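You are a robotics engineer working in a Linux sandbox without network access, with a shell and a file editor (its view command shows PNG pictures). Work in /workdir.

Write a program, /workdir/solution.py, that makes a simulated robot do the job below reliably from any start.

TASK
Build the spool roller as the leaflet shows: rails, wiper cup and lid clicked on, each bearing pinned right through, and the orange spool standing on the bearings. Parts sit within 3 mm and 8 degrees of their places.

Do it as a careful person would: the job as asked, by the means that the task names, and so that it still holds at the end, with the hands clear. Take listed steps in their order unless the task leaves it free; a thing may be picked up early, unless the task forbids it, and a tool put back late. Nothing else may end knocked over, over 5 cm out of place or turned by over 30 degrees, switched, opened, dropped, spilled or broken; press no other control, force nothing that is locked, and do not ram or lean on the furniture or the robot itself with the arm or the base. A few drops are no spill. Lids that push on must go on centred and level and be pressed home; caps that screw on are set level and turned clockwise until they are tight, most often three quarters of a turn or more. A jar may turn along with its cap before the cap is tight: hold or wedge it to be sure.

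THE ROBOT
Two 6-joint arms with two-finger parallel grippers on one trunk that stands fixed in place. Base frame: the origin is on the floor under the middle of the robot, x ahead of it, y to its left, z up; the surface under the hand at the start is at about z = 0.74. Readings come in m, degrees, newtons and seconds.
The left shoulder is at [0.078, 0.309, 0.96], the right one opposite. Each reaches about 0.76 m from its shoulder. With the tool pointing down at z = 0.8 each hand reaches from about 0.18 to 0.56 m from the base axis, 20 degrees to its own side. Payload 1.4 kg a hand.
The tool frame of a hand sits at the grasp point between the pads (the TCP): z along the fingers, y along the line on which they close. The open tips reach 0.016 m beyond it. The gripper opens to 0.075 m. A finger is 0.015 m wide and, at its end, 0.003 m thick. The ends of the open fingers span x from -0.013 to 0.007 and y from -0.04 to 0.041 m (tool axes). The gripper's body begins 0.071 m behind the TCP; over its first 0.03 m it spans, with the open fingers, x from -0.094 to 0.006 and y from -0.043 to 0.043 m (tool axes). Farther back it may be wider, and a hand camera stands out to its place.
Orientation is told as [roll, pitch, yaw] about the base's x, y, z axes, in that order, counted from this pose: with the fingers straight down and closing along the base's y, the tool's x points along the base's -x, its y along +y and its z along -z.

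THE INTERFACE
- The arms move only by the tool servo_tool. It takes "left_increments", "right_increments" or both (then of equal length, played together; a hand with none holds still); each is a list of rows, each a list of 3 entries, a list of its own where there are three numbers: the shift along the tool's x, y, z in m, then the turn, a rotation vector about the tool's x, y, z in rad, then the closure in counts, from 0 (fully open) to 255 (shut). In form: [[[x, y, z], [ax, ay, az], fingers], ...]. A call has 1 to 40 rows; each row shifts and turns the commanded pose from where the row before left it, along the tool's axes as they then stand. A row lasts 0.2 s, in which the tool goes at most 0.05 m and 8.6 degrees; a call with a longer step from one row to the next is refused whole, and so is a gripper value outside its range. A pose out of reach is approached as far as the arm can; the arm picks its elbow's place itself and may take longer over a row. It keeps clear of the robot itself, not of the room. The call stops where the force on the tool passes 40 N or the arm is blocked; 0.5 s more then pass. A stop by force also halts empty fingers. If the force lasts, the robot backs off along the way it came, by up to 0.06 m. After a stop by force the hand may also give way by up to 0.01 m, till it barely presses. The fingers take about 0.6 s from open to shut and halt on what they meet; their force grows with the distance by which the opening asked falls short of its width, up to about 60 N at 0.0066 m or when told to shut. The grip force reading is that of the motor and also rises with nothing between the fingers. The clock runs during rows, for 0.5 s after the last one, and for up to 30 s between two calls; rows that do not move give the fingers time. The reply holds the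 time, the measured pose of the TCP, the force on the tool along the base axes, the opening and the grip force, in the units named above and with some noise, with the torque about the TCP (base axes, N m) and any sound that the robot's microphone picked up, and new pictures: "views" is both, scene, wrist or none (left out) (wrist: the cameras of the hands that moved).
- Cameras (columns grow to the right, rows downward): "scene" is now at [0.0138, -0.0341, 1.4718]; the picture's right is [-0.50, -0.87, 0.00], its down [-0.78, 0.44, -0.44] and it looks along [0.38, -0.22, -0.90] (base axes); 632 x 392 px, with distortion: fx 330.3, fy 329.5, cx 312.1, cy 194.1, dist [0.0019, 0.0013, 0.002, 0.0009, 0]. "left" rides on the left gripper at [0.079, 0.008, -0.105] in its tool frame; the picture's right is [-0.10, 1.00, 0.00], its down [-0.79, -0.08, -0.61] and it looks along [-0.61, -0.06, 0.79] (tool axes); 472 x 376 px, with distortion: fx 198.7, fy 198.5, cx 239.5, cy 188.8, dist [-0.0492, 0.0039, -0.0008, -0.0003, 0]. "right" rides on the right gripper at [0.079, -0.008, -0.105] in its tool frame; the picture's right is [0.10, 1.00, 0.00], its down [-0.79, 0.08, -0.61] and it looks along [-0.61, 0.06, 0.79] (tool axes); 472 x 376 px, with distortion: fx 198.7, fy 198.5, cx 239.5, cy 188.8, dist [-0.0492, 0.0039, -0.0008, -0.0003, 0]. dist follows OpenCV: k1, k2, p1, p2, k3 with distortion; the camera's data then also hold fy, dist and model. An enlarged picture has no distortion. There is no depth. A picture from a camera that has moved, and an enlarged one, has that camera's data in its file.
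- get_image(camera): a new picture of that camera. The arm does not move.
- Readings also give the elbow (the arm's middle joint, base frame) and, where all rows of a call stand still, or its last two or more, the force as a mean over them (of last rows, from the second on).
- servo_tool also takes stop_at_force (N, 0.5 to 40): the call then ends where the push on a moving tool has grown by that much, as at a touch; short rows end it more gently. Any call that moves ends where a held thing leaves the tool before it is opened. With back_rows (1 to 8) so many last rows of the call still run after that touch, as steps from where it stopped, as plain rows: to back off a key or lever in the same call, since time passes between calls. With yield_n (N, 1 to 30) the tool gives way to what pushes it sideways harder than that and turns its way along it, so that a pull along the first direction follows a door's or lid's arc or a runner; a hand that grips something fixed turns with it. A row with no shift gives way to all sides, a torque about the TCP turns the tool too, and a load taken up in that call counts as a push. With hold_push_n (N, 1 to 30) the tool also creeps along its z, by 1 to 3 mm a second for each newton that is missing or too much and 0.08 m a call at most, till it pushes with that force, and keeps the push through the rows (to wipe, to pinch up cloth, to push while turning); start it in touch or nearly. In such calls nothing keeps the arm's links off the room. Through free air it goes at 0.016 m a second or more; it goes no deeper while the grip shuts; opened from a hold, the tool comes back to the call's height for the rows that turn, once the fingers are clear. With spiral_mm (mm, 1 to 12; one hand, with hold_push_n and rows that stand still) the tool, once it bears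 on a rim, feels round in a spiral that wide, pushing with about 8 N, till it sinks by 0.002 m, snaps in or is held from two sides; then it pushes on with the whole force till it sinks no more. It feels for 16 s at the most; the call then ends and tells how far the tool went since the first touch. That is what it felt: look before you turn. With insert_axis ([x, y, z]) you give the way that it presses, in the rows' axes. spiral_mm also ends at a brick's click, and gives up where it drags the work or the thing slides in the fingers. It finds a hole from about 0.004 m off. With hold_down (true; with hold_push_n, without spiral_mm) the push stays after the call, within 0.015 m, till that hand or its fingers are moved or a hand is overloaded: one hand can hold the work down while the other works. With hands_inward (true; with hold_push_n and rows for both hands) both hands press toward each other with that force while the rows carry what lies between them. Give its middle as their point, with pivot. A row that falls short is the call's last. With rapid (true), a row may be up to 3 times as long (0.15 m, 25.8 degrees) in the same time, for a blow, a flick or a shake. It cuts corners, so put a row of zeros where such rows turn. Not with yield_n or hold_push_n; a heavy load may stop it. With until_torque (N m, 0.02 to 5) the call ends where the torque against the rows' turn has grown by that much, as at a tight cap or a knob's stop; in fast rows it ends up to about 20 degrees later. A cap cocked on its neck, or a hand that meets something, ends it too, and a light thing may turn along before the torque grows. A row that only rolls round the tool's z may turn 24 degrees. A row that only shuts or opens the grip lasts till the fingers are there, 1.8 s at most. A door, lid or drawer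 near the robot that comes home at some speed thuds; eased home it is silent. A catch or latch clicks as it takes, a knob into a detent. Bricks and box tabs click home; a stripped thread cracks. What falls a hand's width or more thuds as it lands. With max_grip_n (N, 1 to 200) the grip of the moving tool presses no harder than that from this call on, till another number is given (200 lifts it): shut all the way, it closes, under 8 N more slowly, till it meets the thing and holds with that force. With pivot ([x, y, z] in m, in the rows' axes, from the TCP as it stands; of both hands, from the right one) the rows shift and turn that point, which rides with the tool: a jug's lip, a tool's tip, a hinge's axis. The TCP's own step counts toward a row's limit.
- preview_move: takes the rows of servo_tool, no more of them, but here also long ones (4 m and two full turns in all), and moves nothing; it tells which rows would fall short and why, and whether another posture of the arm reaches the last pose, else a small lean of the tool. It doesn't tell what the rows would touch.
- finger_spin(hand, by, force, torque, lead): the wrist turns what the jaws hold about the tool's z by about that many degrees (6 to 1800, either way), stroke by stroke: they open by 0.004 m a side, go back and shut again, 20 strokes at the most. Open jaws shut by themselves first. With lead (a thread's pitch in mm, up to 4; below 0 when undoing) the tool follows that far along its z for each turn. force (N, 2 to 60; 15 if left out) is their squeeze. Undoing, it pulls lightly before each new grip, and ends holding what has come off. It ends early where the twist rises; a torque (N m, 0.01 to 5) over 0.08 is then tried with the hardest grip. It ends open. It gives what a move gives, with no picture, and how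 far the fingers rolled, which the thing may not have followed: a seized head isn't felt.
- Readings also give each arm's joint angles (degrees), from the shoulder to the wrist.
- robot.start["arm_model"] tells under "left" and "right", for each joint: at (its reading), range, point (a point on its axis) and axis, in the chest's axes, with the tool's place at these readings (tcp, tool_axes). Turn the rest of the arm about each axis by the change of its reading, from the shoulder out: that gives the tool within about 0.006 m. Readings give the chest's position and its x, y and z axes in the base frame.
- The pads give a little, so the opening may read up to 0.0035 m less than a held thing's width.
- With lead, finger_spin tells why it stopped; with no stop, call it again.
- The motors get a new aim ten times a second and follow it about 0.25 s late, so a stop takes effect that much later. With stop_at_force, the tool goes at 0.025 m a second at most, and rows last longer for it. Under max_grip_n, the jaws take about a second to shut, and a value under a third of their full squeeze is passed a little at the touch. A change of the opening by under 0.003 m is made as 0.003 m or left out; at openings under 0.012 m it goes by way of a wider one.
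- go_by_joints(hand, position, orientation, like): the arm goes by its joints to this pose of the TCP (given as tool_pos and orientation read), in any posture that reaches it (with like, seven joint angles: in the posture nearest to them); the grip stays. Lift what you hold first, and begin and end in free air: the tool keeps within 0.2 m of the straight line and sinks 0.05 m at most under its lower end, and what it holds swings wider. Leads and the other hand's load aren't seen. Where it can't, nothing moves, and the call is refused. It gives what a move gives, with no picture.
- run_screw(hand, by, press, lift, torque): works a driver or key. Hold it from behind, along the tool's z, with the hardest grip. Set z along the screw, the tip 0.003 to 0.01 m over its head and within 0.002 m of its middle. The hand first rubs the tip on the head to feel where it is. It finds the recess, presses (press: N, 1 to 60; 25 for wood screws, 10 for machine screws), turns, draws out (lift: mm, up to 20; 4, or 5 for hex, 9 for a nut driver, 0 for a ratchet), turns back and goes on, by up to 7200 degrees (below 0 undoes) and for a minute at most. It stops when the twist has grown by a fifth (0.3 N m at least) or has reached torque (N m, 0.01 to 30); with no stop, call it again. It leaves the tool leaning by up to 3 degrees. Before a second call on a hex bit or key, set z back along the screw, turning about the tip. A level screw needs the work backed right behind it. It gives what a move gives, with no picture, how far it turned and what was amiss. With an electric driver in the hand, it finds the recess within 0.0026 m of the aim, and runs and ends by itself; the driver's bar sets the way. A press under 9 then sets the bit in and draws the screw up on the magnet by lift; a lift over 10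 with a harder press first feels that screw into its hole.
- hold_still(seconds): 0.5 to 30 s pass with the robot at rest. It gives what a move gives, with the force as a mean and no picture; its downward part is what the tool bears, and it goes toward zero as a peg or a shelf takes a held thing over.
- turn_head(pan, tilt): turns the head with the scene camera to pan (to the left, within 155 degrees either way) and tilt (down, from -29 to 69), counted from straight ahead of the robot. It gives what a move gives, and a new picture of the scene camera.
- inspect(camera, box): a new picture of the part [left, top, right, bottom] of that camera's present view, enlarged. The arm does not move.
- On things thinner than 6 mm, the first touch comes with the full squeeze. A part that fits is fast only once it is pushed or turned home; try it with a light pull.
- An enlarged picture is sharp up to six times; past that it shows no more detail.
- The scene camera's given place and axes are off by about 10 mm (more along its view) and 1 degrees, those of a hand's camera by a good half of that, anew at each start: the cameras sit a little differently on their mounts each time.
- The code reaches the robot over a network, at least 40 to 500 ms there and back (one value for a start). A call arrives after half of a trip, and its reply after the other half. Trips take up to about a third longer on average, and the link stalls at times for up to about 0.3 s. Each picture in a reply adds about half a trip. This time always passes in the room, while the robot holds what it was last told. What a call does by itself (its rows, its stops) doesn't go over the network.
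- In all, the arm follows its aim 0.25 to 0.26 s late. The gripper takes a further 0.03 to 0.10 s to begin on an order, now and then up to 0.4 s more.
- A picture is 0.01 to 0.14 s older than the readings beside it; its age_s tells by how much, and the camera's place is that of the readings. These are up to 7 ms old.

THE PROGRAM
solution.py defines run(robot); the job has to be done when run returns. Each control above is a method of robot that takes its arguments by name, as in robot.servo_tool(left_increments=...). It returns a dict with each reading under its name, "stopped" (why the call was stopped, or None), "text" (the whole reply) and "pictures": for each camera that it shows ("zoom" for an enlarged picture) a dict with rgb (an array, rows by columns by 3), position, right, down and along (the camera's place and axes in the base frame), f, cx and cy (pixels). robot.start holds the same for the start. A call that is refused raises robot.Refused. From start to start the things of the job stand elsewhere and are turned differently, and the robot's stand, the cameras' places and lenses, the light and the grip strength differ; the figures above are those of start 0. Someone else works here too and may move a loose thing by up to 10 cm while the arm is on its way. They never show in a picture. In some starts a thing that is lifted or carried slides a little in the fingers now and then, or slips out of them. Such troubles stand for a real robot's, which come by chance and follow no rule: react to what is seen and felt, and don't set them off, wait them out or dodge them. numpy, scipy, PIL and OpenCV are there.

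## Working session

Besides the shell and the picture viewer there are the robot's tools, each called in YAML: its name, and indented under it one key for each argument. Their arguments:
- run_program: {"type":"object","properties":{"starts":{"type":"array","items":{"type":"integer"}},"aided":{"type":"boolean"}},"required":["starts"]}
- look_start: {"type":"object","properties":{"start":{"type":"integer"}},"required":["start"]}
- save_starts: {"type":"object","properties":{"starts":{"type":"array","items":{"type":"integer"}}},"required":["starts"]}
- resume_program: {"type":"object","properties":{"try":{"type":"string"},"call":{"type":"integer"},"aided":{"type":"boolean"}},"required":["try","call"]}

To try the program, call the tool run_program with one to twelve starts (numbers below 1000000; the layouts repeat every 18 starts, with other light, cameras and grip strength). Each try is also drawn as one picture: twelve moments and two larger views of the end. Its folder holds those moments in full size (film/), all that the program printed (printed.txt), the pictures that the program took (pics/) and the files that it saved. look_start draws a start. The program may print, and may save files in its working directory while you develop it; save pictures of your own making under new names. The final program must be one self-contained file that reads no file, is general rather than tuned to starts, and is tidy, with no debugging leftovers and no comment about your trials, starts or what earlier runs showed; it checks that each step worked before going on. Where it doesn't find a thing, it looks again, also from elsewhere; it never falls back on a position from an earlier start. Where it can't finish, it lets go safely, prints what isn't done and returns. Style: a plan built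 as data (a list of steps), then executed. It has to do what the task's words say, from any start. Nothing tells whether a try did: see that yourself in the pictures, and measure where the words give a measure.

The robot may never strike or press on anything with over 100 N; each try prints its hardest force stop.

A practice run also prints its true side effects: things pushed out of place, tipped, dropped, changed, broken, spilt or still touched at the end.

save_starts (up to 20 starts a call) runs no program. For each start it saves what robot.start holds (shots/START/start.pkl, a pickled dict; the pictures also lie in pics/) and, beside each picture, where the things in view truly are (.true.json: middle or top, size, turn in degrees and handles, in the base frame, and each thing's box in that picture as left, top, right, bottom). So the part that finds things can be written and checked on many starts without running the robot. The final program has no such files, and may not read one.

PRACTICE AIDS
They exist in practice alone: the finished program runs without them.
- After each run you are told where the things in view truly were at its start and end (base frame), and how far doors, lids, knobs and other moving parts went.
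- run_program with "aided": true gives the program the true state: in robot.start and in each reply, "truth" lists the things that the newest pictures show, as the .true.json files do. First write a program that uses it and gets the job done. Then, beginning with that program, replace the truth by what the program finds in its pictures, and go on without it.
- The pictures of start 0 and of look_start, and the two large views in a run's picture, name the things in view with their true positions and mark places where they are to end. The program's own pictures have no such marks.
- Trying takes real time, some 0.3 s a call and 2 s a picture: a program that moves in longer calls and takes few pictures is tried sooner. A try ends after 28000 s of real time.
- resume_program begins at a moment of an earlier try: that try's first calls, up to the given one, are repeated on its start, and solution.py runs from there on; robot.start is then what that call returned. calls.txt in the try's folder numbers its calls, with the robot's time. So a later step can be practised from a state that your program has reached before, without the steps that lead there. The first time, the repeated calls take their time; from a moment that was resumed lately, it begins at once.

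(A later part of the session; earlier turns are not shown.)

```bash
cd /workdir && cat src/p4_parts.py src/p6_reach.py
```

```text
# ---------------------------------------------------------------- parts, grips and seats

@dataclass
class Grip:
    hold: np.ndarray        # the part's pose in the tool's frame
    width: float            # mm
    cost: float = 0.0
    for_fitting: bool = True


def grip(anchor, closing, approach, pad, width, **more):
    """The grip that puts a point of the part (mm) between the pads at pad (the tool's x and z, mm)."""
    R = np.c_[np.cross(closing, approach), closing, approach]
    return Grip(shift(pad[0], 0, pad[1]) @ inv(pose(R, np.array(anchor) * MM)), width, **more)


def from_above(lean):
    return spin(-np.radians(lean) * EY) @ -EZ


def all_round(anchor, closing, pad, width, step=15):
    """Grips from every side, for taking a part out of a tight spot or turning it over."""
    return [grip(anchor, closing, spin(np.radians(a) * closing) @ np.cross(closing, EX), pad, width,
                 cost=1.0, for_fitting=False) for a in range(0, 360, step)]


@dataclass
class Rest:
    """A way for a part to lie on the bench."""
    turned: np.ndarray
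    yaws: range
    lift: float = 0         # mm that a holder keeps it off the table
    holder: Shape = None
    steady: bool = True     # whether the part may be set down like this
    lit_above: float = -1   # mm over the table from where it shows its colour


@dataclass(eq=False)
class Kind:
    name: str
    colour: str
    shape: Shape
    symmetries: np.ndarray
    rests: list
    grips: list
    squeeze: float = 200
    weight: float = 0       # newtons, if that is enough to matter
    mirrors: bool = False   # it reflects its surroundings, so that its outline between the fingers can't be trusted
    wobble: float = 0.4     # degrees by which it may lean where it rests
    rights: float = 20      # degrees of lean from which it surely falls back onto its face
    rolls: tuple = (0,)     # degrees by which the fingers may meet it askew, and set it straight as they shut

    def __post_init__(self):
        self.grips = [g for g in self.grips if hand_shape(round(g.width) + 16, True).distance(
            apply(g.hold, self.shape.skin)) > 6 * MM]

    @property
    def centre(self):
        return (self.shape.skin.min(0) + self.shape.skin.max(0)) / 2

    @property
    def size(self):
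        return np.ptp(self.shape.skin, axis=0).max()

    def resting(self, rest, lean=0):
        """The part's pose when it rests over the origin of the table's plane."""
        T = turn(EY, lean) @ rest.turned @ pose(p=-self.centre)
        return moved(T, (rest.lift * MM - apply(T, self.shape.skin)[:, 2].min()) * EZ)


UPRIGHT, ON_EDGE, LYING, UPSIDE_DOWN = np.eye(4), turn(EX, 90), turn(EY, 90), turn(EX, 180)
ANY_WAY, HALF_ROUND, ALL_ROUND = range(1), range(0, 180, 10), range(0, 360, 10)
ROUND = turn(EZ, np.arange(0, 360, 5))
ROUND_BOTH_WAYS = np.concatenate([ROUND, UPSIDE_DOWN @ ROUND])
LEANS = range(0, 50, 5)
CUP_RESTS = [Rest(UPRIGHT, ANY_WAY), Rest(LYING, ALL_ROUND), Rest(UPSIDE_DOWN, ANY_WAY, steady=False)]

BASE = Kind("base", "pale", base_shape(), UPRIGHT[None], [Rest(UPRIGHT, ALL_ROUND)], [])
RAIL = Kind(
    "rail", "blue", rail_shape(), turn(EZ, [0, 180]),
    [Rest(UPRIGHT, HALF_ROUND), Rest(ON_EDGE, ALL_ROUND), Rest(LYING, ALL_ROUND),
     Rest(UPSIDE_DOWN, HALF_ROUND, steady=False)],
    [*(grip((x, 0, 20), EY, from_above(a), (-2, 6), 20.5, cost=abs(x) / 20) for a in LEANS for x in (0, -12)),
     *(g for x in (-40, 0, 40) for g in all_round((x, 0, 18), EY, (-2, 7), 20.5)),
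     *(g for closing in (EZ, -EZ) for g in all_round((25, 0, 17.75), closing, (-1, 10), 35.5))],
    rolls=(0, -7, 7, -14, 14))
BEARING = Kind(
    "bearing", "pale", bearing_shape(), ROUND_BOTH_WAYS,
    [Rest(ON_EDGE, HALF_ROUND, 3, Shape().box((-32, 32), (-14, 14), (0, 12)), lit_above=27),
     Rest(LYING, HALF_ROUND, lit_above=24), Rest(UPRIGHT, ANY_WAY)],
    [grip((0, 0, 0), EZ, EX, (1.5, 14.5), 9),
     *(grip((0, 0, 0), EY, from_above(a), (x, 14), 30, cost=1.0, for_fitting=False)
       for a, x in ((45, 3.5), (55, 3.5), (35, 3.5), (-35, -4.5)))],
    mirrors=True, wobble=2.5, rights=7)
PIN = Kind(
    "pin", "pale", pin_shape(), ROUND,
    [Rest(ON_EDGE, ALL_ROUND, 11, Shape().box((-24, 24), (-17, 14), (0, 4)).box((-8, 8), (-11, -6), (0, 19))),
     Rest(turn(EY, 99), ALL_ROUND), Rest(UPRIGHT, ANY_WAY, steady=False)],
    [*(grip((0, 0, -8.5), EY, from_above(90 + a), (-0.5, 10.5), 16, cost=abs(a - 15) / 20)
       for a in (5, 10, 12, 15, 20)),
     *all_round((0, 0, -5), EY, (0, 11.5), 16)])
CUP = Kind("cup", "green", cup_shape(), ROUND, CUP_RESTS,
           [*(grip((0, 0, 13), EY, from_above(a), (0, 8), 29.5) for a in LEANS),
            *all_round((0, 0, 13), EY, (0, 8), 29.5)])
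PLUG = Kind("plug", "yellow", plug_shape(), ROUND_BOTH_WAYS, [Rest(UPRIGHT, ANY_WAY), Rest(LYING, HALF_ROUND)],
            [*(grip((0, 0, 7), EY, from_above(a), (1, 11), 18.9) for a in LEANS),
             *all_round((0, 0, 0), EY, (0, 12), 18.9)], squeeze=12)
LID = Kind("lid", "green", lid_shape(), ROUND, CUP_RESTS,
           [*(grip((0, 0, 12), EY, from_above(a), (0, 8), 29.5) for a in LEANS),
            *all_round((0, 0, 10), EY, (0, 10), 29.5)])
SPOOL = Kind(
    "spool", "orange", spool_shape(), ROUND_BOTH_WAYS,
    [Rest(ON_EDGE, HALF_ROUND, 6, Shape().box((-53, 53), (-28, 28), (0, 26))), Rest(ON_EDGE, HALF_ROUND, steady=False)],
    [grip((0, 0, 0), EZ, EX, (-3, 50), 44)], weight=2.5)
KINDS = [BASE, RAIL, SPOOL, CUP, LID, PLUG, PIN, BEARING]  #D


@dataclass(eq=False)
class Part:
    kind: Kind
    pose: np.ndarray

    @property
    def body(self):
        return self.kind.shape, self.pose

    @property
    def middle(self):
        return apply(self.pose, self.kind.centre)


@dataclass(eq=False)
class Seat:
    """A step of the plan: where a part belongs, in the base plate's frame, and how it gets there."""
    name: str
    kind: Kind
    pose: np.ndarray
    way_in: np.ndarray
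    travel: float           # mm from the first touch to the seat
    let_go: float = 0       # mm short of the seat where the fingers may leave it
    slack: float = 1.2      # mm more that they may leave it short if it sticks
    clicks: bool = False    # it is pressed until it snaps
    pinched: bool = False   # it is started by hand, and then pinched home between the fingertips
    play: float = 2.5       # mm that a picture may show it off the seat
    lead: float = 0         # mm of the travel that come before the tight fit
    keyed: bool = False     # a square socket underneath has to meet a square peg

    @property
    def symmetries(self):
        return turn(EZ, range(0, 360, 90)) if self.keyed else self.kind.symmetries

    @property
    def side(self):
        return np.sign(self.pose[1, 3])

    def stand_off(self, frame):
        """The way from the seat to where the part waits while the hand looks."""
        return (12 * EZ - frame[:3, :3] @ self.way_in * (self.travel + 8)) * MM


DECK, RAIL_WIDTH, PIN_HEAD = 11.7, 20.5, 12
AXLE = DECK + 27
SIDES = {"left": 1, "right": -1}
CORNERS = [(f"{end} {side}", x, y) for side, y in SIDES.items() for end, x in (("far", 65), ("near", -19))]

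PLAN = [
    *(Seat(f"{side} rail", RAIL, shift(23, 20.5 * y, DECK), -EZ, 9, clicks=True) for side, y in SIDES.items()),
    *(Seat(f"{name} bearing", BEARING, shift(x, 20.5 * y, AXLE - 0.7) @ ON_EDGE, -EZ, 24.2, let_go=15, play=4)
      for name, x, y in CORNERS),
    *(Seat(f"{name} pin", PIN, shift(x, 30.75 * y, AXLE) @ turn(EX, 90 * y), -y * EY, 23,
           let_go=9, pinched=True, play=1.5) for name, x, y in CORNERS),
    Seat("wiper cup", CUP, shift(-71, 0, DECK), -EZ, 9, clicks=True, keyed=True),
    Seat("felt plug", PLUG, shift(-71, 0, DECK + 25), -EZ, 17, let_go=4, slack=5, play=6),
    Seat("wiper lid", LID, shift(-71, 0, DECK + 22), -EZ, 16, clicks=True, lead=10),
    Seat("spool", SPOOL, shift(23, 0, AXLE + 72.6) @ ON_EDGE, -EZ, 15, slack=6, play=2),
]


# ---------------------------------------------------------------- choosing grips and ways

LOOK_BACK = 55      # mm that the hand stands back from a part to look at it
BACK_OFF = 40       # mm that it draws back after letting go
LIFT = 30           # mm that a part is lifted straight up
SLACK = 6           # mm between each open finger and the part
EASE = 2.5          # mm by which each finger at least leaves a part that is seated
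DETOUR = 2.5        # the cost of setting a part down on the way
SQUEEZING_BY = 10   # the cost of a way that leaves the hand no berth
CHEST = Shape().box((-200, 178), (-450, 450), (800, 868), 300), np.eye(4)


def clearance(points, bodies):
    """The least distance of points from the table, the robot's chest plate and the bodies."""
    least = points[:, 2].min() - TABLE
    for shape, T in (CHEST, *bodies):
        least = min(least, shape.distance(apply(inv(T), points)))
    return least


def hand_is_clear(poses, gap, bodies, margin=0):
    """Whether the hand keeps off everything; the farther from the fingertips, the wider the berth."""
    skin = hand_shape(round(gap), True).skin
    back = -skin[:, 2] / MM
    return all(clearance(apply(np.array(poses), skin[zone]).reshape(-1, 3), bodies) >= (berth + margin) * MM
               for zone, berth in ((back <= 11, 1), ((back > 11) & (back <= 60), 2.5), (back > 60, 5)))


def drawing_back(T, length=BACK_OFF):
    return [T @ shift(z=-share * length) for share in (0, 0.2, 0.5, 1)]


def widest_opening(T, width, bodies):
    """The gap in mm to which the fingers can open round a part at a pose of the tool, and draw back."""
    gaps = [width + 2 * e for e in (SLACK, 4.5, 3)]
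    return next((gap for gap in gaps if hand_is_clear(drawing_back(T), gap, bodies)), width + 2 * EASE)


def awkwardness(arm, poses, lift=0 * EZ, back=0, force=0 * EZ):
    """The cost of tool poses from which an arm also has to lift, to stand back, and to press."""
    outline = np.vstack(hand_shape(20, True).hulls)
    tilt = angle(poses[..., :3, 2], -EZ)
    usable = tilt < 62
    usable[usable] = (poses[usable][:, 2, :3] @ outline.T).min(1) + poses[usable][:, 2, 3] > TABLE
    costs, poses = np.full(usable.shape, np.inf), poses[usable]
    if len(poses):
        q, lifted, behind = arm.joints_for(np.array([poses, moved(poses, lift), poses @ shift(z=-back)]))
        room = arm.chain.room(np.array([q, lifted, behind])).min(0)
        room = np.minimum(room, arm.chain.room(q + arm.lean_into(q, force)) + 3)
        wrist, elbow = np.degrees(q[:, 4:]) / (60, 120), np.degrees(q[:, 2] - arm.chain.bend)
        cost = (tilt[usable] / 30) ** 2 + 3 * np.exp(-room.clip(0) / 5) + (wrist ** 2).sum(1) + np.exp((30 - elbow) / 8)
        costs[usable] = np.where(room > 2.5, cost, np.inf)
    return costs


def cheapest(poses, costs, way, gap, bodies):
    """The cheapest of the tool's poses whose way is clear; a tight one only if there is no other."""
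    for (margin, extra), k in product(((0, 0), (-2.5, SQUEEZING_BY)), np.argsort(costs)[:24]):
        if np.isfinite(costs[k]) and hand_is_clear(way(poses[k]), gap, bodies, margin):
            return costs[k] + extra, poses[k]
    return np.inf, None


def best_pick(arm, kind, place, grip, bodies, rolls=(0,)):
    """The cost and the tool's pose for taking a part from a place, or for setting it down there."""
    poses = (place @ kind.symmetries @ inv(grip.hold))[:, None] @ shift(z=8) @ turn(EX, rolls) @ shift(z=-8)
    costs = awkwardness(arm, poses, LIFT * MM * EZ, LOOK_BACK) + np.abs(rolls) / 7
    return cheapest(poses.reshape(-1, 4, 4), costs.ravel(), lambda T: drawing_back(T, LOOK_BACK),
                    grip.width + 2 * SLACK, bodies)


def best_fitting(arm, seat, frame, grip, bodies):
    """The cost and the tool's pose for putting a held part on its seat."""
    way_in = frame[:3, :3] @ seat.way_in
    poses = frame @ seat.pose @ seat.symmetries @ inv(grip.hold)
    out, end = seat.stand_off(frame), -way_in * seat.let_go * MM
    costs = awkwardness(arm, poses, out, BACK_OFF, way_in * 25 * seat.clicks)
    return cheapest(poses, costs, lambda T: [moved(T, out), *drawing_back(moved(T, end))],
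                    grip.width + 2 * EASE, bodies)


def best_pinch(arm, seat, frame, out, higher, bodies):
    """The cost and the tool's pose for straddling a rail and the head of a pin that is out by some mm.
    The hand is rolled a little, so that the inner fingertip stays above the pin's tip, and it may be
    raised by some mm more."""
    middle = frame @ pose(p=seat.pose[:3, 3]) @ shift(y=seat.side * (out + PIN_HEAD - RAIL_WIDTH) / 2)
    poses = middle @ turn(EY, -np.array(LEANS)) @ turn(EX, -6 * seat.side) @ FINGERS_DOWN @ shift(z=-19.8 - higher)
    return cheapest(poses, awkwardness(arm, poses, back=BACK_OFF), drawing_back,
                    RAIL_WIDTH + PIN_HEAD + out + 10, bodies)


def vantage(arm, target, height, turned, bodies):
    """A pose in free air from which the hand's camera sees the bench around a target."""
    lean, roll, yaw = turned
    way = (target - arm.chain.origin) * (1, 1, 0)
    spot = arm.chain.origin + unit(way) * np.clip(np.linalg.norm(way) - 0.06, 0.28, 0.39 + 0.003 * lean)
    T = (pose(p=(*spot[:2], TABLE + height * MM)) @ turn(EZ, np.degrees(np.arctan2(way[1], way[0])))
         @ turn(EY, -lean) @ turn(EX, roll * SIDES[arm.side]) @ turn(EZ, yaw * SIDES[arm.side]) @ FINGERS_DOWN)
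    while T[2, 3] < TABLE + 0.22 and not hand_is_clear([T], WIDE_OPEN, bodies, 24):
        T = moved(T, 0.02 * EZ)
    return T


def meeting(holder, viewer, hold, spot, bodies):
    """Tool poses, low over the bench, at which one hand shows the underside of a part to the other's camera."""
    side = SIDES[holder.side]
    for height, yaw, back in product((80, 110, 140, 180), (20, 35, 5), (0, 40)):
        frame = pose(p=spot) @ shift(-back, 40 * side, height) @ turn(EZ, -side * yaw)
        shown = frame @ turn(EX, -65 * side) @ inv(hold)
        looking = frame @ shift(y=-75 * side, z=-5) @ turn(EZ, 90 * side) @ turn(EY, -52) @ FINGERS_DOWN
        if all(arm.chain.room(arm.joints_for(T)) > 6 and hand_is_clear([T], gap, bodies, 16)
               for arm, T, gap in ((holder, shown, 30), (viewer, looking, WIDE_OPEN))):
            return shown, looking
    raise Trouble("the hands have no room to meet")


def free_spots(arms, part, bounds, bodies):
    """A few places on the mat, well apart, where both arms can reach a part that is set down."""
    xs, ys = (np.arange(low + 0.035, high - 0.035, 0.02) for low, high in bounds.T)
    spots = np.array([(x, y, TABLE) for x, y in product(xs, ys) if x > 0.27])
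    ground = np.vstack([apply(T, shape.skin) for shape, T in bodies])[:, :2]
    room = KDTree(ground).query(spots[:, :2])[0] - part.kind.size / 2
    reach = np.max([np.linalg.norm((spots - arm.chain.origin)[:, :2], axis=1) for arm in arms], 0)
    merit = np.minimum(room, 0.045) - 0.5 * reach.clip(0.42) - 0.05 * np.linalg.norm(spots - part.middle, axis=1)
    chosen = []
    for k in np.argsort(-merit):
        if len(chosen) < 6 and room[k] > 8 * MM and all(np.linalg.norm(spots[k] - s) > 0.07 for s in chosen):
            chosen.append(spots[k])
    return chosen


def stopping_places(kind, spots, lean=0):
    return [moved(turn(EZ, yaw) @ kind.resting(rest, lean), spot) for spot in spots for rest in kind.rests
            if rest.steady and not rest.holder for yaw in rest.yaws[::2]]


@dataclass
class Carry:
    cost: float
    part: Part
    arm: Arm
    grip: Grip
    stop: np.ndarray        # where the part is set down to be taken anew, or None if it goes to its seat
    topples: bool           # it is left leaning there, to fall onto its face
    mishaps: int = 0


def cheapest_carry(carries):
    return min(filter(None, carries), key=lambda carry: carry.cost, default=None)


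def plan_carry(arms, part, seat, frame, bodies, spots=(), leans=(0,)):
    """The first carry of the cheapest route from a part's place to its seat, or None. On the way the part
    may be set down at the spots, with any of the leans. Places and grips form a graph; a link's cost is
    first guessed without regard to obstacles, and checked once it is used."""
    kind = part.kind
    hands = [(arm, g) for arm in arms for g in kind.grips if spots or g.for_fitting]
    leaving = [part.pose] + [stop for lean in leans for stop in stopping_places(kind, spots, lean)]
    upright = len(stopping_places(kind, spots))
    settled = [0] + list(range(1, upright + 1)) * len(leans)
    turned = np.array(leaving)[:, None] @ kind.symmetries[::1 + len(kind.symmetries) // 36]
    guesses = np.array([awkwardness(arm, turned @ inv(g.hold), LIFT * MM * EZ, LOOK_BACK).min(1) for arm, g in hands])
    count, end = len(leaving), len(leaving) + len(hands)
    links = np.full((end + 1, end + 1), np.inf)
    links[:count, count:end] = [0.01 + g.cost for _, g in hands]
    links[count:end, 1:count] = DETOUR * (1 + (np.arange(1, count) > upright))
    links[count:end, end] = [0.01 if g.for_fitting else np.inf for _, g in hands]
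    hopes = np.zeros_like(links)
    hopes[:count, count:end], hopes[count:end, :count] = guesses.T[settled], guesses

    def true_cost(a, b):
        arm, g = hands[(a if a >= count else b) - count]
        if b == end:
            return max(best_fitting(arm, seat, frame, replace(g, hold=g.hold @ turn(EZ, key)), bodies)[0]
                       for key in range(0, 90 if seat.keyed else 1, 15))
        place = leaving[b if a >= count else settled[a]]
        return best_pick(arm, kind, place, g, bodies, (0,) if a else kind.rolls)[0]

    checked = set()
    while len(checked) < 600:
        costs, before = dijkstra(links + hopes, indices=0, return_predecessors=True)
        if not np.isfinite(costs[end]):
            break
        route = [end]
        while route[0]:
            route.insert(0, before[route[0]])
        unchecked = [link for link in zip(route, route[1:]) if link not in checked]
        if not unchecked:
            stop = None if route[2] == end else leaving[route[2]]
            log("   route", route, len(checked))  #D
            return Carry(costs[end], part, *hands[route[1] - count], stop, upright < route[2] < end)
        link = unchecked[-1] if unchecked[-1][1] == end else unchecked[0]
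        hopes[link] = true_cost(*link)
        checked.add(link)
    log("   no route", len(checked))  #D
    return None


def way_through_air(arm, goal, load, bodies):
    """Postures from where the arm is to the goal, as low as keeps the hand and its load clear."""
    skin = np.vstack([hand_shape(round(arm.gap), True).skin, *(apply(T, s.skin) for s, T in load)])
    ends = np.array([arm.q, arm.joints_for(goal)])
    if not arm.chain.room(ends[1]) > -1:
        raise Trouble("a place is out of the arm's reach")
    up = np.zeros((2, 6))
    up[:, 1:3] = EZ @ np.linalg.pinv(arm.chain.levers(ends)[:, 1:3], rcond=0.05)
    at_ends = [clearance(apply(T, skin), bodies) for T in arm.pose_at(ends)]
    best, widest = None, -np.inf
    for rise in ((0, 0), (20, 20), (40, 40), (0, 60), (60, 0), (70, 70), (40, 120), (120, 40), (120, 120), (180, 180)):
        tops = np.clip(ends + up * np.array(rise)[:, None] * MM, arm.chain.low + 0.03, arm.chain.high - 0.03)
        corners = [ends[0], *tops, ends[1]]
        way = np.vstack([np.linspace(a, b, int(np.abs((b - a) * STIFFNESS ** 0.5).max() / 0.3) + 2)[1:]
                         for a, b in zip(corners, corners[1:]) if np.abs(b - a).max() > 1e-6] or ends[1:])
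        poses = arm.pose_at(way)
        from_ends = np.linalg.norm(poses[:, None, :3, 3] - arm.pose_at(ends)[:, :3, 3], axis=2)
        wanted = np.minimum((at_ends + 0.15 * from_ends).min(1) - 1.5 * MM, (28 if load else 20) * MM)
        spare = np.inf
        for T, need in zip(poses, wanted):
            spare = min(spare, clearance(apply(T, skin), bodies) - need)
            if spare < widest:
                break
        if spare > widest:
            best, widest = way, spare
        if widest >= 0:
            break
    log("   way rise", rise, "spare %.1f" % (widest / MM), len(best))  #D
    return best
```

```bash
cd /workdir && cat src/p7_job.py
```

```text
# ---------------------------------------------------------------- the job

WIDE, CLOSE = 1.3, 2.4      # enlargements of the hand cameras' pictures
SEEN = 0.42                 # the least share of the edges that have to be found of the work or of a held part
RECOGNISED = 0.58           # the same for a single part that may well not be there
ATTEMPTS = 8


class Bench:
    """What is known of the things on the bench."""

    def __init__(self):
        self.origin = self.bounds = self.base = None
        self.fixtures, self.holders, self.loose = [], [], []
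        self.built = {}         # for each filled seat, its part's pose in the base plate's frame
        self.pending = None     # the filled seat whose part is not yet known to be home
        self.mirages = []       # points where a hand came for a part and did not find it

    def seated(self, seat):
        return seat.kind.shape, self.base @ self.built[seat]

    def assembly(self, but=None):
        if self.base is None:
            return []
        return [(BASE.shape, self.base), *(self.seated(seat) for seat in self.built if seat is not but)]

    def bodies(self, but=None, holders=True):
        loose = [part.body for part in self.loose if part is not but]
        return self.assembly(but) + loose + self.fixtures + self.holders * holders

    def where(self, seat):
        return apply(self.base, seat.pose[:3, 3])

    def way_in(self, seat):
        return self.base[:3, :3] @ seat.way_in

    def offset(self, seat):
        """The mm by which a part is off its seat, in the base plate's frame."""
        return (self.built[seat] - seat.pose)[:3, 3] / MM

    def stands_out(self, seat):
        return max(0.0, -self.offset(seat) @ seat.way_in)

    def set_offset(self, seat, offset):
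        self.built[seat] = pose(self.built[seat][:3, :3], seat.pose[:3, 3] + offset * MM)

    def take_off(self, seat):
        self.pending = None
        return Part(seat.kind, self.base @ self.built.pop(seat))

    def refit_base(self, view, others, point, millimetres, degrees):
        """Follows the base plate, which is free to slide on the mat."""
        others = others + ([self.seated(self.pending)] if self.pending else [])
        found = fit(view, self.assembly(self.pending), others, pose(p=point),
                    spread((millimetres, millimetres, 0.01), (0.01, 0.01, degrees)))
        if found.match > SEEN:
            self.base = found.change @ self.base
        return found.match > SEEN

    def find_base(self, view):
        """Looks for the base plate where it was last seen, and then all round there."""
        last = self.base
        for x, y in sorted(product(range(-105, 106, 35), repeat=2), key=lambda xy: np.hypot(*xy)):
            self.base = shift(x, y) @ last
            if self.refit_base(view, [], self.base[:3, 3], 14, 8):
                return True
        self.base = last
        return False

    def search(self, view, wanted, hiding, patience):
        """Takes in the wanted parts that the view shows, and strikes them off the list. It passes over
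        the points where a part has been sought in vain more often than it has patience for."""
        bounds = self.bounds + [(-0.025, -0.1), (0.03, 0.15)]
        ruled_out = [p for p in self.mirages if sum(np.linalg.norm(p - q) < 14 * MM for q in self.mirages) > patience]
        for find in find_parts(view, wanted, self.bodies(holders=False) + hiding, bounds, ruled_out):
            log("  found", find.part.kind.name, find.part.middle / MM, "%.2f" % find.score, "z", find.part.pose[:3, 2])  #D
            wanted.remove(find.part.kind)
            self.holders += [holder for holder in find.holders
                             if not any(is_near(holder[1], T, 10, 360) for _, T in self.holders)]
            if find.part.kind is BASE:
                self.base = find.part.pose
            else:
                self.loose.append(find.part)


class Job:
    def __init__(self, robot):
        self.robot, self.bench = robot, Bench()
        self.arms = [Arm(robot, side) for side in SIDES]
        self.carry = None       # the carry whose part is in a hand
        self.fitter = None      # the arm that last left a part on the work

    # ---- getting about

    def other(self, arm):
        return self.arms[arm is self.arms[0]]

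    def load(self, arm):
        """What an arm holds, in its tool's frame; a soft part is as narrow as the fingers leave it."""
        carry = self.carry
        if carry is None or carry.arm is not arm:
            return []
        squashed = np.diag([1, np.clip((arm.gap + 1.4) / carry.grip.width, 0.5, 1), 1, 1])
        return [(carry.part.kind.shape, squashed @ carry.grip.hold)]

    def in_the_way(self, arm):
        """What rides in front of a hand's camera."""
        return [arm.hand(), *((shape, arm.pose @ hold) for shape, hold in self.load(arm))]

    def check_grip(self):
        if self.carry and self.carry.arm.gap < 0.45 * self.carry.grip.width:
            lost, self.carry = self.carry, None
            lost.arm.burden = 0
            raise Trouble(f"the {lost.part.kind.name} has left the fingers")

    def travel(self, arm, T):
        for _ in range(2):
            arm.get_in_step()
            bodies = self.bench.bodies() + [self.other(arm).hand(True)]
            done = arm.follow(way_through_air(arm, T, self.load(arm), bodies))
            self.check_grip()
            if done:
                return
        if not is_near(arm.pose, T, 20, 8):
            raise Trouble("the arm was stopped on its way")

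    def park(self, arm):
        T = pose(p=(0.26, 0.45 * SIDES[arm.side], TABLE + 0.22)) @ FINGERS_DOWN
        if not is_near(arm.pose, T, 30, 10):
            self.travel(arm, T)

    def close_in(self, arm, choose, stand_off, measure):
        """Stands off from a chosen pose and measures there, until the choice stays the same."""
        last = None
        for _ in range(4):
            T = choose()[1]
            if T is None:
                raise Trouble("the hand has no room")
            if last is not None and is_near(last, T, 7, 11):
                return T
            self.travel(arm, stand_off(T))
            measure()
            last = T
        raise Trouble("the pictures do not agree")

    def reach_in(self, arm, T, point, tolerance):
        """Brings the open fingers round a part, and draws them back if they meet something."""
        if not (arm.settle(T @ shift(z=-16), point, 1.8, 2) and arm.settle(T, point, tolerance, 4)):
            arm.move(T @ shift(z=-BACK_OFF))
            raise Trouble("the fingers have met something")

    # ---- looking

    def look(self, arm, point, zoom=WIDE):
        view = arm.look(point, zoom)
        arm.take_bearings(view, self.bench.origin, self.bench.bodies())
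        return view

    def head_view(self, pan):
        bench = self.bench
        overview, view = bench_view(self.robot, pan)
        first = not bench.fixtures
        T = locate_on_mat(view, np.zeros(2) if first else bench.origin, 0.04 if first else 0.015)
        if T is None:
            return None
        if first:
            bench.origin = (view.eye - T[:3, 3])[:2]
            T = moved(T, np.r_[bench.origin, 0])
        overview.T = view.T = T
        keep_head(view)  #D
        if first:
            bench.bounds = mat_bounds(view)
            bench.fixtures.append(find_leaflet(overview, bench.bounds))
        return view

    def survey(self):
        """Finds the base plate and the parts that are still to be fitted: with the head's camera, and
        then with the hands' cameras if something is missing."""
        bench, based = self.bench, False
        for arm in self.arms:
            self.park(arm)
        wanted = [BASE] * (bench.base is None) + [seat.kind for seat in PLAN if seat not in bench.built]
        if self.carry:
            wanted.remove(self.carry.part.kind)
        bench.loose = []
        for pan in (0, 20, -20):
            view = self.head_view(pan)
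            if view is not None and (based or bench.base is None or bench.find_base(view)):
                bench.search(view, wanted, [], 0)
                based = bench.base is not None
            if based and not wanted:
                break
        if not based:
            raise Trouble("the base plate is not to be seen")
        for arm in self.arms:
            if not arm.sightings:
                self.calibrate(arm)
        for arm in self.arms:
            for x, y in ((-120, 40), (40, 40), (-90, 170), (60, 170)):
                if wanted:
                    target = apply(bench.base, np.array((x, y * SIDES[arm.side], 0)) * MM)
                    self.travel(arm, vantage(arm, target, 150 + 50 * (SPOOL in wanted), (15, 0, 0), bench.bodies()))
                    bench.search(self.look(arm, target, 1.2), wanted, self.in_the_way(arm), 1)
            self.park(arm)

    def calibrate(self, arm):
        """Learns where the hand's camera sits and how the arm's readings err."""
        arm.set_fingers(WIDE_OPEN)
        mounted = False
        for height, turned in ((160, (10, 0, 10)), (120, (8, -10, -35)), (110, (25, 10, 45))):
            self.travel(arm, vantage(arm, self.bench.base[:3, 3], height, turned, self.bench.bodies()))
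            mounted = mounted or arm.find_fingers()
            if mounted:
                view = self.look(arm, apply(arm.pose, 0.11 * EZ))
                fit(view, self.bench.assembly(), [arm.hand()], self.bench.base, spread((3, 3, 0.01), (0.01, 0.01, 1)))  #D
        self.park(arm)
        if not arm.sightings:
            raise Trouble(f"the {arm.side} hand's camera cannot read the mat")

    def look_at_work(self, arm, point, zoom=WIDE):
        view = self.look(arm, point, zoom)
        if self.load(arm):
            self.check_load(view)
        if not self.bench.refit_base(view, self.in_the_way(arm), point, 3, 2):
            raise Trouble("the work is not where it was")
        return view

    def measure_load(self, view, sunk=6):
        """Measures how far the held part has slid and swung between the pads; tells whether that worked."""
        carry, arm, kind = self.carry, self.carry.arm, self.carry.part.kind
        if kind.mirrors:
            return True
        down = unit(-arm.pose[2, :3] * (1, 0, 1))
        pads = shift(z=8) @ pose(np.c_[np.cross(EY, down), EY, down])
        frame = arm.pose @ pads
        hand, (_, held) = self.in_the_way(arm)
        turns = (0.4, 3, 1.5 if kind is PIN else 0.4)
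        firm, slid = (fit_part(view, kind, held, [hand], frame, spread(slides, turns))
                      for slides in ((1.5, 0.3, 1.5), (6, 0.3, sunk)))
        found = slid if slid.match > firm.match + 0.08 else firm
        if found.match > SEEN:
            slide = untwist(inv(frame) @ found.change @ frame) * (1, 0, 1, 0, 1, kind is PIN)
            carry.grip = replace(carry.grip, hold=pads @ twist(slide) @ inv(pads) @ carry.grip.hold)
        return found.match > SEEN

    def check_load(self, view):
        if not self.measure_load(view):
            raise Trouble(f"the {self.carry.part.kind.name} sits badly in the fingers")

    def find_socket(self):
        """Shows the underside of the held part to the other hand, and notes how its socket is turned."""
        carry, holder, viewer = self.carry, self.carry.arm, self.other(self.carry.arm)
        spot = np.array((max(self.bench.bounds[0, 0] + 0.08, 0.34), 0, TABLE))
        shown, looking = meeting(holder, viewer, carry.grip.hold, spot, self.bench.bodies())
        viewer.set_fingers(WIDE_OPEN)
        self.travel(holder, shown)
        self.travel(viewer, looking)
        held = holder.pose @ carry.grip.hold
        view = viewer.look(held[:3, 3], 4.5)
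        self.park(viewer)
        hand, part = self.in_the_way(holder)
        seen = fit(view, [part], [hand], held, spread((5, 5, 7), (1, 1, 0.01))).change @ held
        socket, poses = socket_shape(), seen @ turn(EZ, range(0, 90, 2))
        tangents = socket.tangents @ np.swapaxes(poses[:, :3, :3], 1, 2)
        support = edge_support(view, apply(poses, socket.points), tangents, 3)
        seen = poses[support.argmax()]
        found = fit(view, [(socket, seen)], [], seen, spread((0.4, 0.4, 0.01), (0.01, 0.01, 4)))
        if found.match < SEEN:
            raise Trouble("the socket is not to be seen")
        R = (inv(held) @ found.change @ seen)[:2, :2]
        key = np.degrees(np.arctan2(R[1, 0] - R[0, 1], R[0, 0] + R[1, 1]))
        log("  key %.1f" % key, "support %.2f" % support.max())  #D
        carry.grip = replace(carry.grip, hold=carry.grip.hold @ turn(EZ, (key + 45) % 90 - 45))

    def measure_seat(self, arm, seat):
        """The mm by which a picture shows a part off its seat, or None if it does not show it there."""
        bench = self.bench
        middle = apply(bench.seated(seat)[1], seat.kind.centre)
        distance = np.linalg.norm((arm.pose @ arm.mount)[:3, 3] - middle)
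        view = self.look_at_work(arm, middle, max(WIDE, distance / (0.135 if seat.kind.size > 0.1 else 0.1)))
        T = bench.seated(seat)[1]
        found = fit_part(view, seat.kind, T, bench.assembly(seat) + [arm.hand()], pose(bench.base[:3, :3], middle),
                         spread((1.5, 4.5 if seat.pinched else 1.5, 1.5), 2))
        offset = (inv(bench.base) @ found.change @ T - seat.pose)[:3, 3] / MM
        log("  seated?", seat.name, "match %.2f" % found.match, offset)  #D
        deeper = max(0, offset @ seat.way_in)
        return offset - seat.way_in * deeper if found.match > RECOGNISED and deeper < max(2, seat.play) else None

    def check_seat(self, arm, seat):
        """Measures a part on its seat from where the hand is, and from elsewhere if it seems amiss."""
        bench, offsets = self.bench, []
        near = np.linalg.norm(arm.pose[:3, 3] - bench.where(seat)) < 0.12
        for turned in [None] * int(near) + [(15, 0, 0), (20, 0, 50), (20, 0, -40)]:
            if turned:
                self.travel(arm, vantage(arm, bench.where(seat), 110, turned, bench.bodies()))
            offset = self.measure_seat(arm, seat)
            if offset is not None:
                offsets.append(offset)
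                if seat.pinched or np.linalg.norm(offset) < seat.play:
                    break
        if not offsets:
            bench.take_off(seat)
            raise Trouble(f"the {seat.kind.name} is not on its seat")
        bench.set_offset(seat, min(offsets, key=np.linalg.norm))

    # ---- taking and leaving

    def plan(self, seat):
        """The next carry towards a seat: straight there if that is easy, or else by way of a stop."""
        bench, arms = self.bench, self.arms
        parts, best = [part for part in bench.loose if part.kind is seat.kind], None
        for stops, leans, too_dear in ((0, [0], 0), (6, [0], 7), (3, [0, seat.kind.rights, -seat.kind.rights], 20)):
            for part in parts if best is None or best.cost > too_dear else []:
                bodies = bench.bodies(part)
                spots = free_spots(arms, part, bench.bounds, bodies)[:stops]
                best = cheapest_carry([best, plan_carry(arms, part, seat, bench.base, bodies, spots, leans)])
        if best is None:
            raise Trouble(f"no {seat.kind.name} " + ("can be reached" if parts else "is to be seen"))
        log("  plan", best.arm.side, "cost %.1f" % best.cost, best.part.middle / MM, "stop", None if best.stop is None else best.stop[:3, 3] / MM)  #D
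        return best

    def pick(self, carry):
        arm, part, g, kind = carry.arm, carry.part, carry.grip, carry.part.kind
        others = self.bench.bodies(part)

        def measure():
            view = self.look(arm, part.middle, WIDE if kind.size > 0.1 else 1.8)
            near = [body for body in others if np.linalg.norm(body[1][:3, 3] - part.middle) < 0.13]
            found = fit_part(view, kind, part.pose, near + [arm.hand()], pose(p=part.middle),
                             spread((3, 3, 0.4), (kind.wobble, kind.wobble, 4)))
            log("  pick look", kind.name, "match %.2f" % found.match, (apply(found.change, part.middle) - part.middle) / MM)  #D
            if found.match < RECOGNISED:
                self.bench.mirages.append(part.middle)
                raise Trouble(f"the {kind.name} is not where it was")
            part.pose = found.change @ part.pose

        self.park(self.other(arm))
        arm.set_fingers(g.width + 2 * SLACK)
        T = self.close_in(arm, lambda: best_pick(arm, kind, part.pose, g, others, kind.rolls),
                          lambda T: T @ shift(z=-LOOK_BACK), measure)
        self.reach_in(arm, T, T[:3, 3], 1.0)
        hold = moved(g.hold, apply(inv(arm.pose), T[:3, 3]) * (1, 0, 1))
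        arm.set_fingers(0, kind.squeeze)
        log("  gripped gap %.1f" % arm.gap, "tilt %.0f" % angle(T[:3, 2], -EZ))  #D
        if not -3 - 5 * (kind.squeeze < 30) < arm.gap - g.width < 1.5:
            self.let_go(arm, max(g.width, arm.gap), part)
            raise Trouble(f"the fingers did not get the {kind.name}")
        self.bench.loose.remove(part)
        self.carry, carry.grip, arm.burden = carry, replace(g, hold=hold), kind.weight
        self.lift()

    def lift(self):
        """Lifts the part that was just taken, and puts it back if it has slid far in the fingers."""
        carry, arm, hold = self.carry, self.carry.arm, self.carry.grip.hold
        arm.move(moved(arm.pose, LIFT * MM * EZ))
        self.check_grip()
        self.measure_load(arm.look(apply(arm.pose @ hold, carry.part.kind.centre), WIDE), LIFT / 2)
        log("  lifted", carry.part.kind.name, (carry.grip.hold - hold)[:3, 3] / MM)  #D
        if not is_near(carry.grip.hold, hold, 10, 360):
            self.lower_and_let_go()
            raise Trouble(f"the {carry.part.kind.name} has slid in the fingers")

    def let_go(self, arm, width, thing):
        """Opens the fingers round a loose part or a seat's part, and draws the hand back."""
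        self.carry, arm.burden = None, 0
        arm.set_fingers(widest_opening(arm.pose, width, self.bench.bodies(thing)), arm.squeeze)
        arm.is_free()
        arm.move(arm.pose @ shift(z=-BACK_OFF), 0.5)

    def lower_and_let_go(self):
        """Lowers the held part straight down until it rests on something, and leaves it there."""
        carry, arm = self.carry, self.carry.arm
        height = apply(arm.pose @ carry.grip.hold, carry.part.kind.shape.skin)[:, 2].min() - TABLE
        for T in moved(arm.pose, -np.outer(np.arange(0, height + 4 * MM, 4 * MM), EZ)):
            if not arm.move(T):
                break
        self.let_go(arm, carry.grip.width, None)

    def set_down(self):
        """Leaves the held part at its carry's stop, or else at the handiest free spot or where it came from."""
        carry, arm, part, kind = self.carry, self.carry.arm, self.carry.part, self.carry.part.kind
        bodies, stop = self.bench.bodies(), carry.stop
        if stop is None or best_pick(arm, kind, stop, carry.grip, bodies)[1] is None:
            stop = min([part.pose, *stopping_places(kind, free_spots([arm], part, self.bench.bounds, bodies))],
                       key=lambda place: best_pick(arm, kind, place, carry.grip, bodies)[0] + 5 * (place is part.pose))
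        middle = apply(stop, kind.centre)
        self.park(self.other(arm))
        T = self.close_in(arm, lambda: best_pick(arm, kind, stop, carry.grip, bodies),
                          lambda T: moved(T, LIFT * MM * EZ), lambda: self.measure_load(self.look(arm, middle)))
        arm.settle(moved(T, 5 * MM * EZ), middle, 2, 2)
        arm.press(T, -(1.2 + kind.weight) * EZ, middle, 3)
        self.check_grip()
        part.pose = moved(T @ carry.grip.hold, arm.miss(T, middle) * (MM, MM, 0))
        log("  set down", kind.name, arm.miss(T, middle))  #D
        self.bench.loose.append(part)
        self.let_go(arm, carry.grip.width, part)
        if carry.topples:
            self.survey()

    # ---- fitting

    def line_up(self, seat):
        """Brings the held part to the mouth of its seat; gives the tool's pose for the part being home."""
        bench, carry, arm = self.bench, self.carry, self.carry.arm
        T = self.close_in(arm, lambda: best_fitting(arm, seat, bench.base, carry.grip, bench.bodies()),
                          lambda T: moved(T, seat.stand_off(bench.base)),
                          lambda: self.look_at_work(arm, bench.where(seat)))
        place, point = T @ carry.grip.hold, bench.where(seat)
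        arm.settle(moved(T, -bench.way_in(seat) * (seat.travel + 4) * MM), point, 1.5, 2)
        self.check_grip()
        view = arm.look(point, 1.5 if seat.kind.size > 0.1 else CLOSE)
        self.check_load(view)
        found = fit(view, bench.assembly(), self.in_the_way(arm), pose(p=point), spread((1, 1, 0.8), (0.2, 0.2, 0.3)))
        if found.match < SEEN:
            raise Trouble("the work is not where it was")
        arm.correct(view, found.change)
        return place @ inv(carry.grip.hold)

    def insert(self, seat, T):
        """Feeds the held part in, and presses it until it snaps if it has to; tells whether it got there."""
        arm, point, way = self.carry.arm, self.bench.where(seat), self.bench.way_in(seat)
        goal, clicks = 3 if seat.clicks else seat.let_go + 1.2, arm.clicks + 1
        done = arm.feed(T, point, way, seat.travel - seat.lead, goal, seat.slack, 4 * seat.keyed)
        self.check_grip()
        if done and seat.clicks:
            done = arm.click(T, point, way, clicks) or -arm.miss(T, point) @ way < seat.play
        elif done:
            arm.press(arm.pose, 0.6 * way - arm.burden * EZ, point, 2)
        log("  insert", seat.name, done, "left %.1f" % (-arm.miss(T, point) @ way), "clicks", arm.clicks)  #D
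        if not done:
            arm.move(moved(T, -way * (seat.travel + 8) * MM), 0.5)
        return done

    def fit_on(self, seat):
        carry, arm, bench = self.carry, self.carry.arm, self.bench
        self.park(self.other(arm))
        if seat.keyed:
            self.find_socket()
        for _ in range(3):
            T = self.line_up(seat)
            if self.insert(seat, T):
                break
        else:
            raise Trouble(f"the {seat.kind.name} does not go in")
        bench.built[seat], bench.pending, self.fitter = inv(bench.base) @ T @ carry.grip.hold, seat, arm
        if seat.pinched:
            bench.set_offset(seat, seat.way_in * (arm.miss(T, bench.where(seat)) @ bench.way_in(seat)))
        self.let_go(arm, carry.grip.width, seat)

    def pinch(self, seat, attempt):
        """Drives a started pin home between the fingertips, so that nothing pushes the rail over. The hand
        follows the outer finger, and the squeeze is eased before the pin's head meets the rail."""
        bench, home, squeeze = self.bench, RAIL_WIDTH + PIN_HEAD, min(6 + 6 * attempt, 18)

        def choose(arm):
            return best_pinch(arm, seat, bench.base, bench.stands_out(seat), 1.2 * attempt, bench.bodies(seat))

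        def measure():
            offset = self.measure_seat(arm, seat)
            if offset is not None:
                bench.set_offset(seat, offset)

        arm = self.fitter = min(self.arms, key=lambda arm: choose(arm)[0] + (arm is not self.fitter))
        log("  pinch with", arm.side, [round(choose(a)[0], 1) for a in self.arms])  #D
        self.park(self.other(arm))
        arm.set_fingers(home + bench.stands_out(seat) + 10, squeeze)
        T = self.close_in(arm, lambda: choose(arm), lambda T: T @ shift(z=-18), measure)
        out = bench.stands_out(seat)
        if arm.gap < home + out + 7:
            arm.set_fingers(home + out + 10, squeeze)
        self.reach_in(arm, T, bench.where(seat), (2, 2, 0.9))
        lefts = np.linspace(out, 0, int(out / 4) + 2)
        for left, step in zip(lefts, np.diff(lefts, prepend=out)):
            following = -0.6 * step * bench.way_in(seat) - 0.5 * arm.miss(T, bench.where(seat)) * EZ
            arm.set_fingers(home + left - 1, squeeze if left > 2.5 else squeeze / 2, following * MM)
            log("   pinch gap %.1f" % arm.gap, arm.miss(T, bench.where(seat)))  #D
        arm.set_fingers(0, squeeze / 2)
        log("  pinched", seat.name, "gap %.1f" % arm.gap, "clicks", arm.clicks)  #D
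        bench.set_offset(seat, -seat.way_in * max(arm.gap - home, 0))
        self.let_go(arm, max(arm.gap, home), seat)

    def press_again(self, seat):
        """Takes hold of a part where it sits on the work, if a hand can, and presses it until it snaps."""
        bench, point, others = self.bench, self.bench.where(seat), self.bench.bodies(seat)
        options = [(*best_fitting(arm, seat, bench.base, g, others), arm, g)
                   for arm in self.arms for g in seat.kind.grips if g.for_fitting]
        _, T, arm, g = min(options, key=lambda option: option[0])
        log("  press again", seat.name, T is not None)  #D
        if T is None:
            return
        self.park(self.other(arm))
        arm.set_fingers(widest_opening(T, g.width, others))
        T = self.close_in(arm, lambda: best_fitting(arm, seat, bench.base, g, bench.bodies(seat)),
                          lambda T: T @ shift(z=-BACK_OFF), lambda: self.look_at_work(arm, point))
        self.reach_in(arm, T, point, 1.0)
        arm.set_fingers(0, seat.kind.squeeze)
        arm.click(T, point, bench.way_in(seat), arm.clicks + 1)
        self.let_go(arm, g.width, seat)

    def secure(self, seat):
        """Drives the part that was left on a seat further until a picture shows it home, and presses on
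        again what was not heard to snap in, or was heard to pop off. Tells whether the seat is done."""
        bench = self.bench
        for attempt in range(4):
            if seat.pinched:
                self.pinch(seat, attempt)
            elif attempt:
                self.press_again(seat)
            self.check_seat(self.fitter, seat)
            if np.linalg.norm(bench.offset(seat)) < seat.play:
                break
            if not (seat.pinched or seat.clicks):
                bench.loose.append(bench.take_off(seat))
                return False
        else:
            raise Trouble(f"the {seat.kind.name} does not go home")
        bench.set_offset(seat, 0 * EZ)
        clicked = [other for other in bench.built if other.clicks]
        for other in sorted(clicked, key=lambda other: np.linalg.norm(bench.where(other) - bench.where(seat)))[:2]:
            if sum(arm.clicks for arm in self.arms) < seat.clicks:
                self.press_again(other)
        if sum(arm.clicks for arm in self.arms) < seat.clicks:
            print(f"{seat.name}: a part there may not be clicked on")
            log("TROUBLE unclicked", seat.name)  #D
        bench.pending = None
        return True

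    # ---- the steps

    def advance(self, seat):
        """Takes the next action towards filling a seat; tells whether it is filled."""
        if seat in self.bench.built:
            return self.secure(seat)
        if self.carry is None:
            self.pick(self.plan(seat))
        elif self.carry.stop is not None or self.carry.mishaps > 1:
            self.set_down()
        else:
            self.fit_on(seat)
        return False

    def do(self, seat):
        """Carries out one step of the plan, looking about afresh after each mishap."""
        for arm in self.arms:
            arm.clicks = 0
        for attempt in range(ATTEMPTS):
            checkpoint(self, seat.name)  #D
            try:
                if attempt or self.bench.base is None:
                    self.survey()
                if any(self.advance(seat) for _ in range(10)):
                    return True
            except (Trouble, self.robot.Refused) as trouble:
                print(f"{seat.name}: {trouble}")
                log("TROUBLE", seat.name, trouble)  #D
                if self.carry:
                    self.carry.mishaps += 1
        return False

    def finish(self):
        """Leaves nothing in the fingers, and the hands clear of the bench."""
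        for way_out in (self.set_down, self.set_down, self.lower_and_let_go):
            with suppress(Trouble, self.robot.Refused):
                if self.carry:
                    way_out()
        for arm in self.arms:
            with suppress(Trouble, self.robot.Refused):
                self.park(arm)


def run(robot):
    robot = Counted(robot)  #D
    job = Job(robot)
    steps = list(PLAN)
    while steps and job.do(steps[0]):
        steps.pop(0)
    job.finish()
    print("Not done: " + ", ".join(seat.name for seat in steps) if steps else "The spool roller is built.")
    log("END", len(steps), "left; t", DBG["t"], "calls", DBG["calls"], "cpu %.0f" % time.process_time(), "strains", np.percentile(DBG["strains"], (50, 90, 99, 100)))  #D
```

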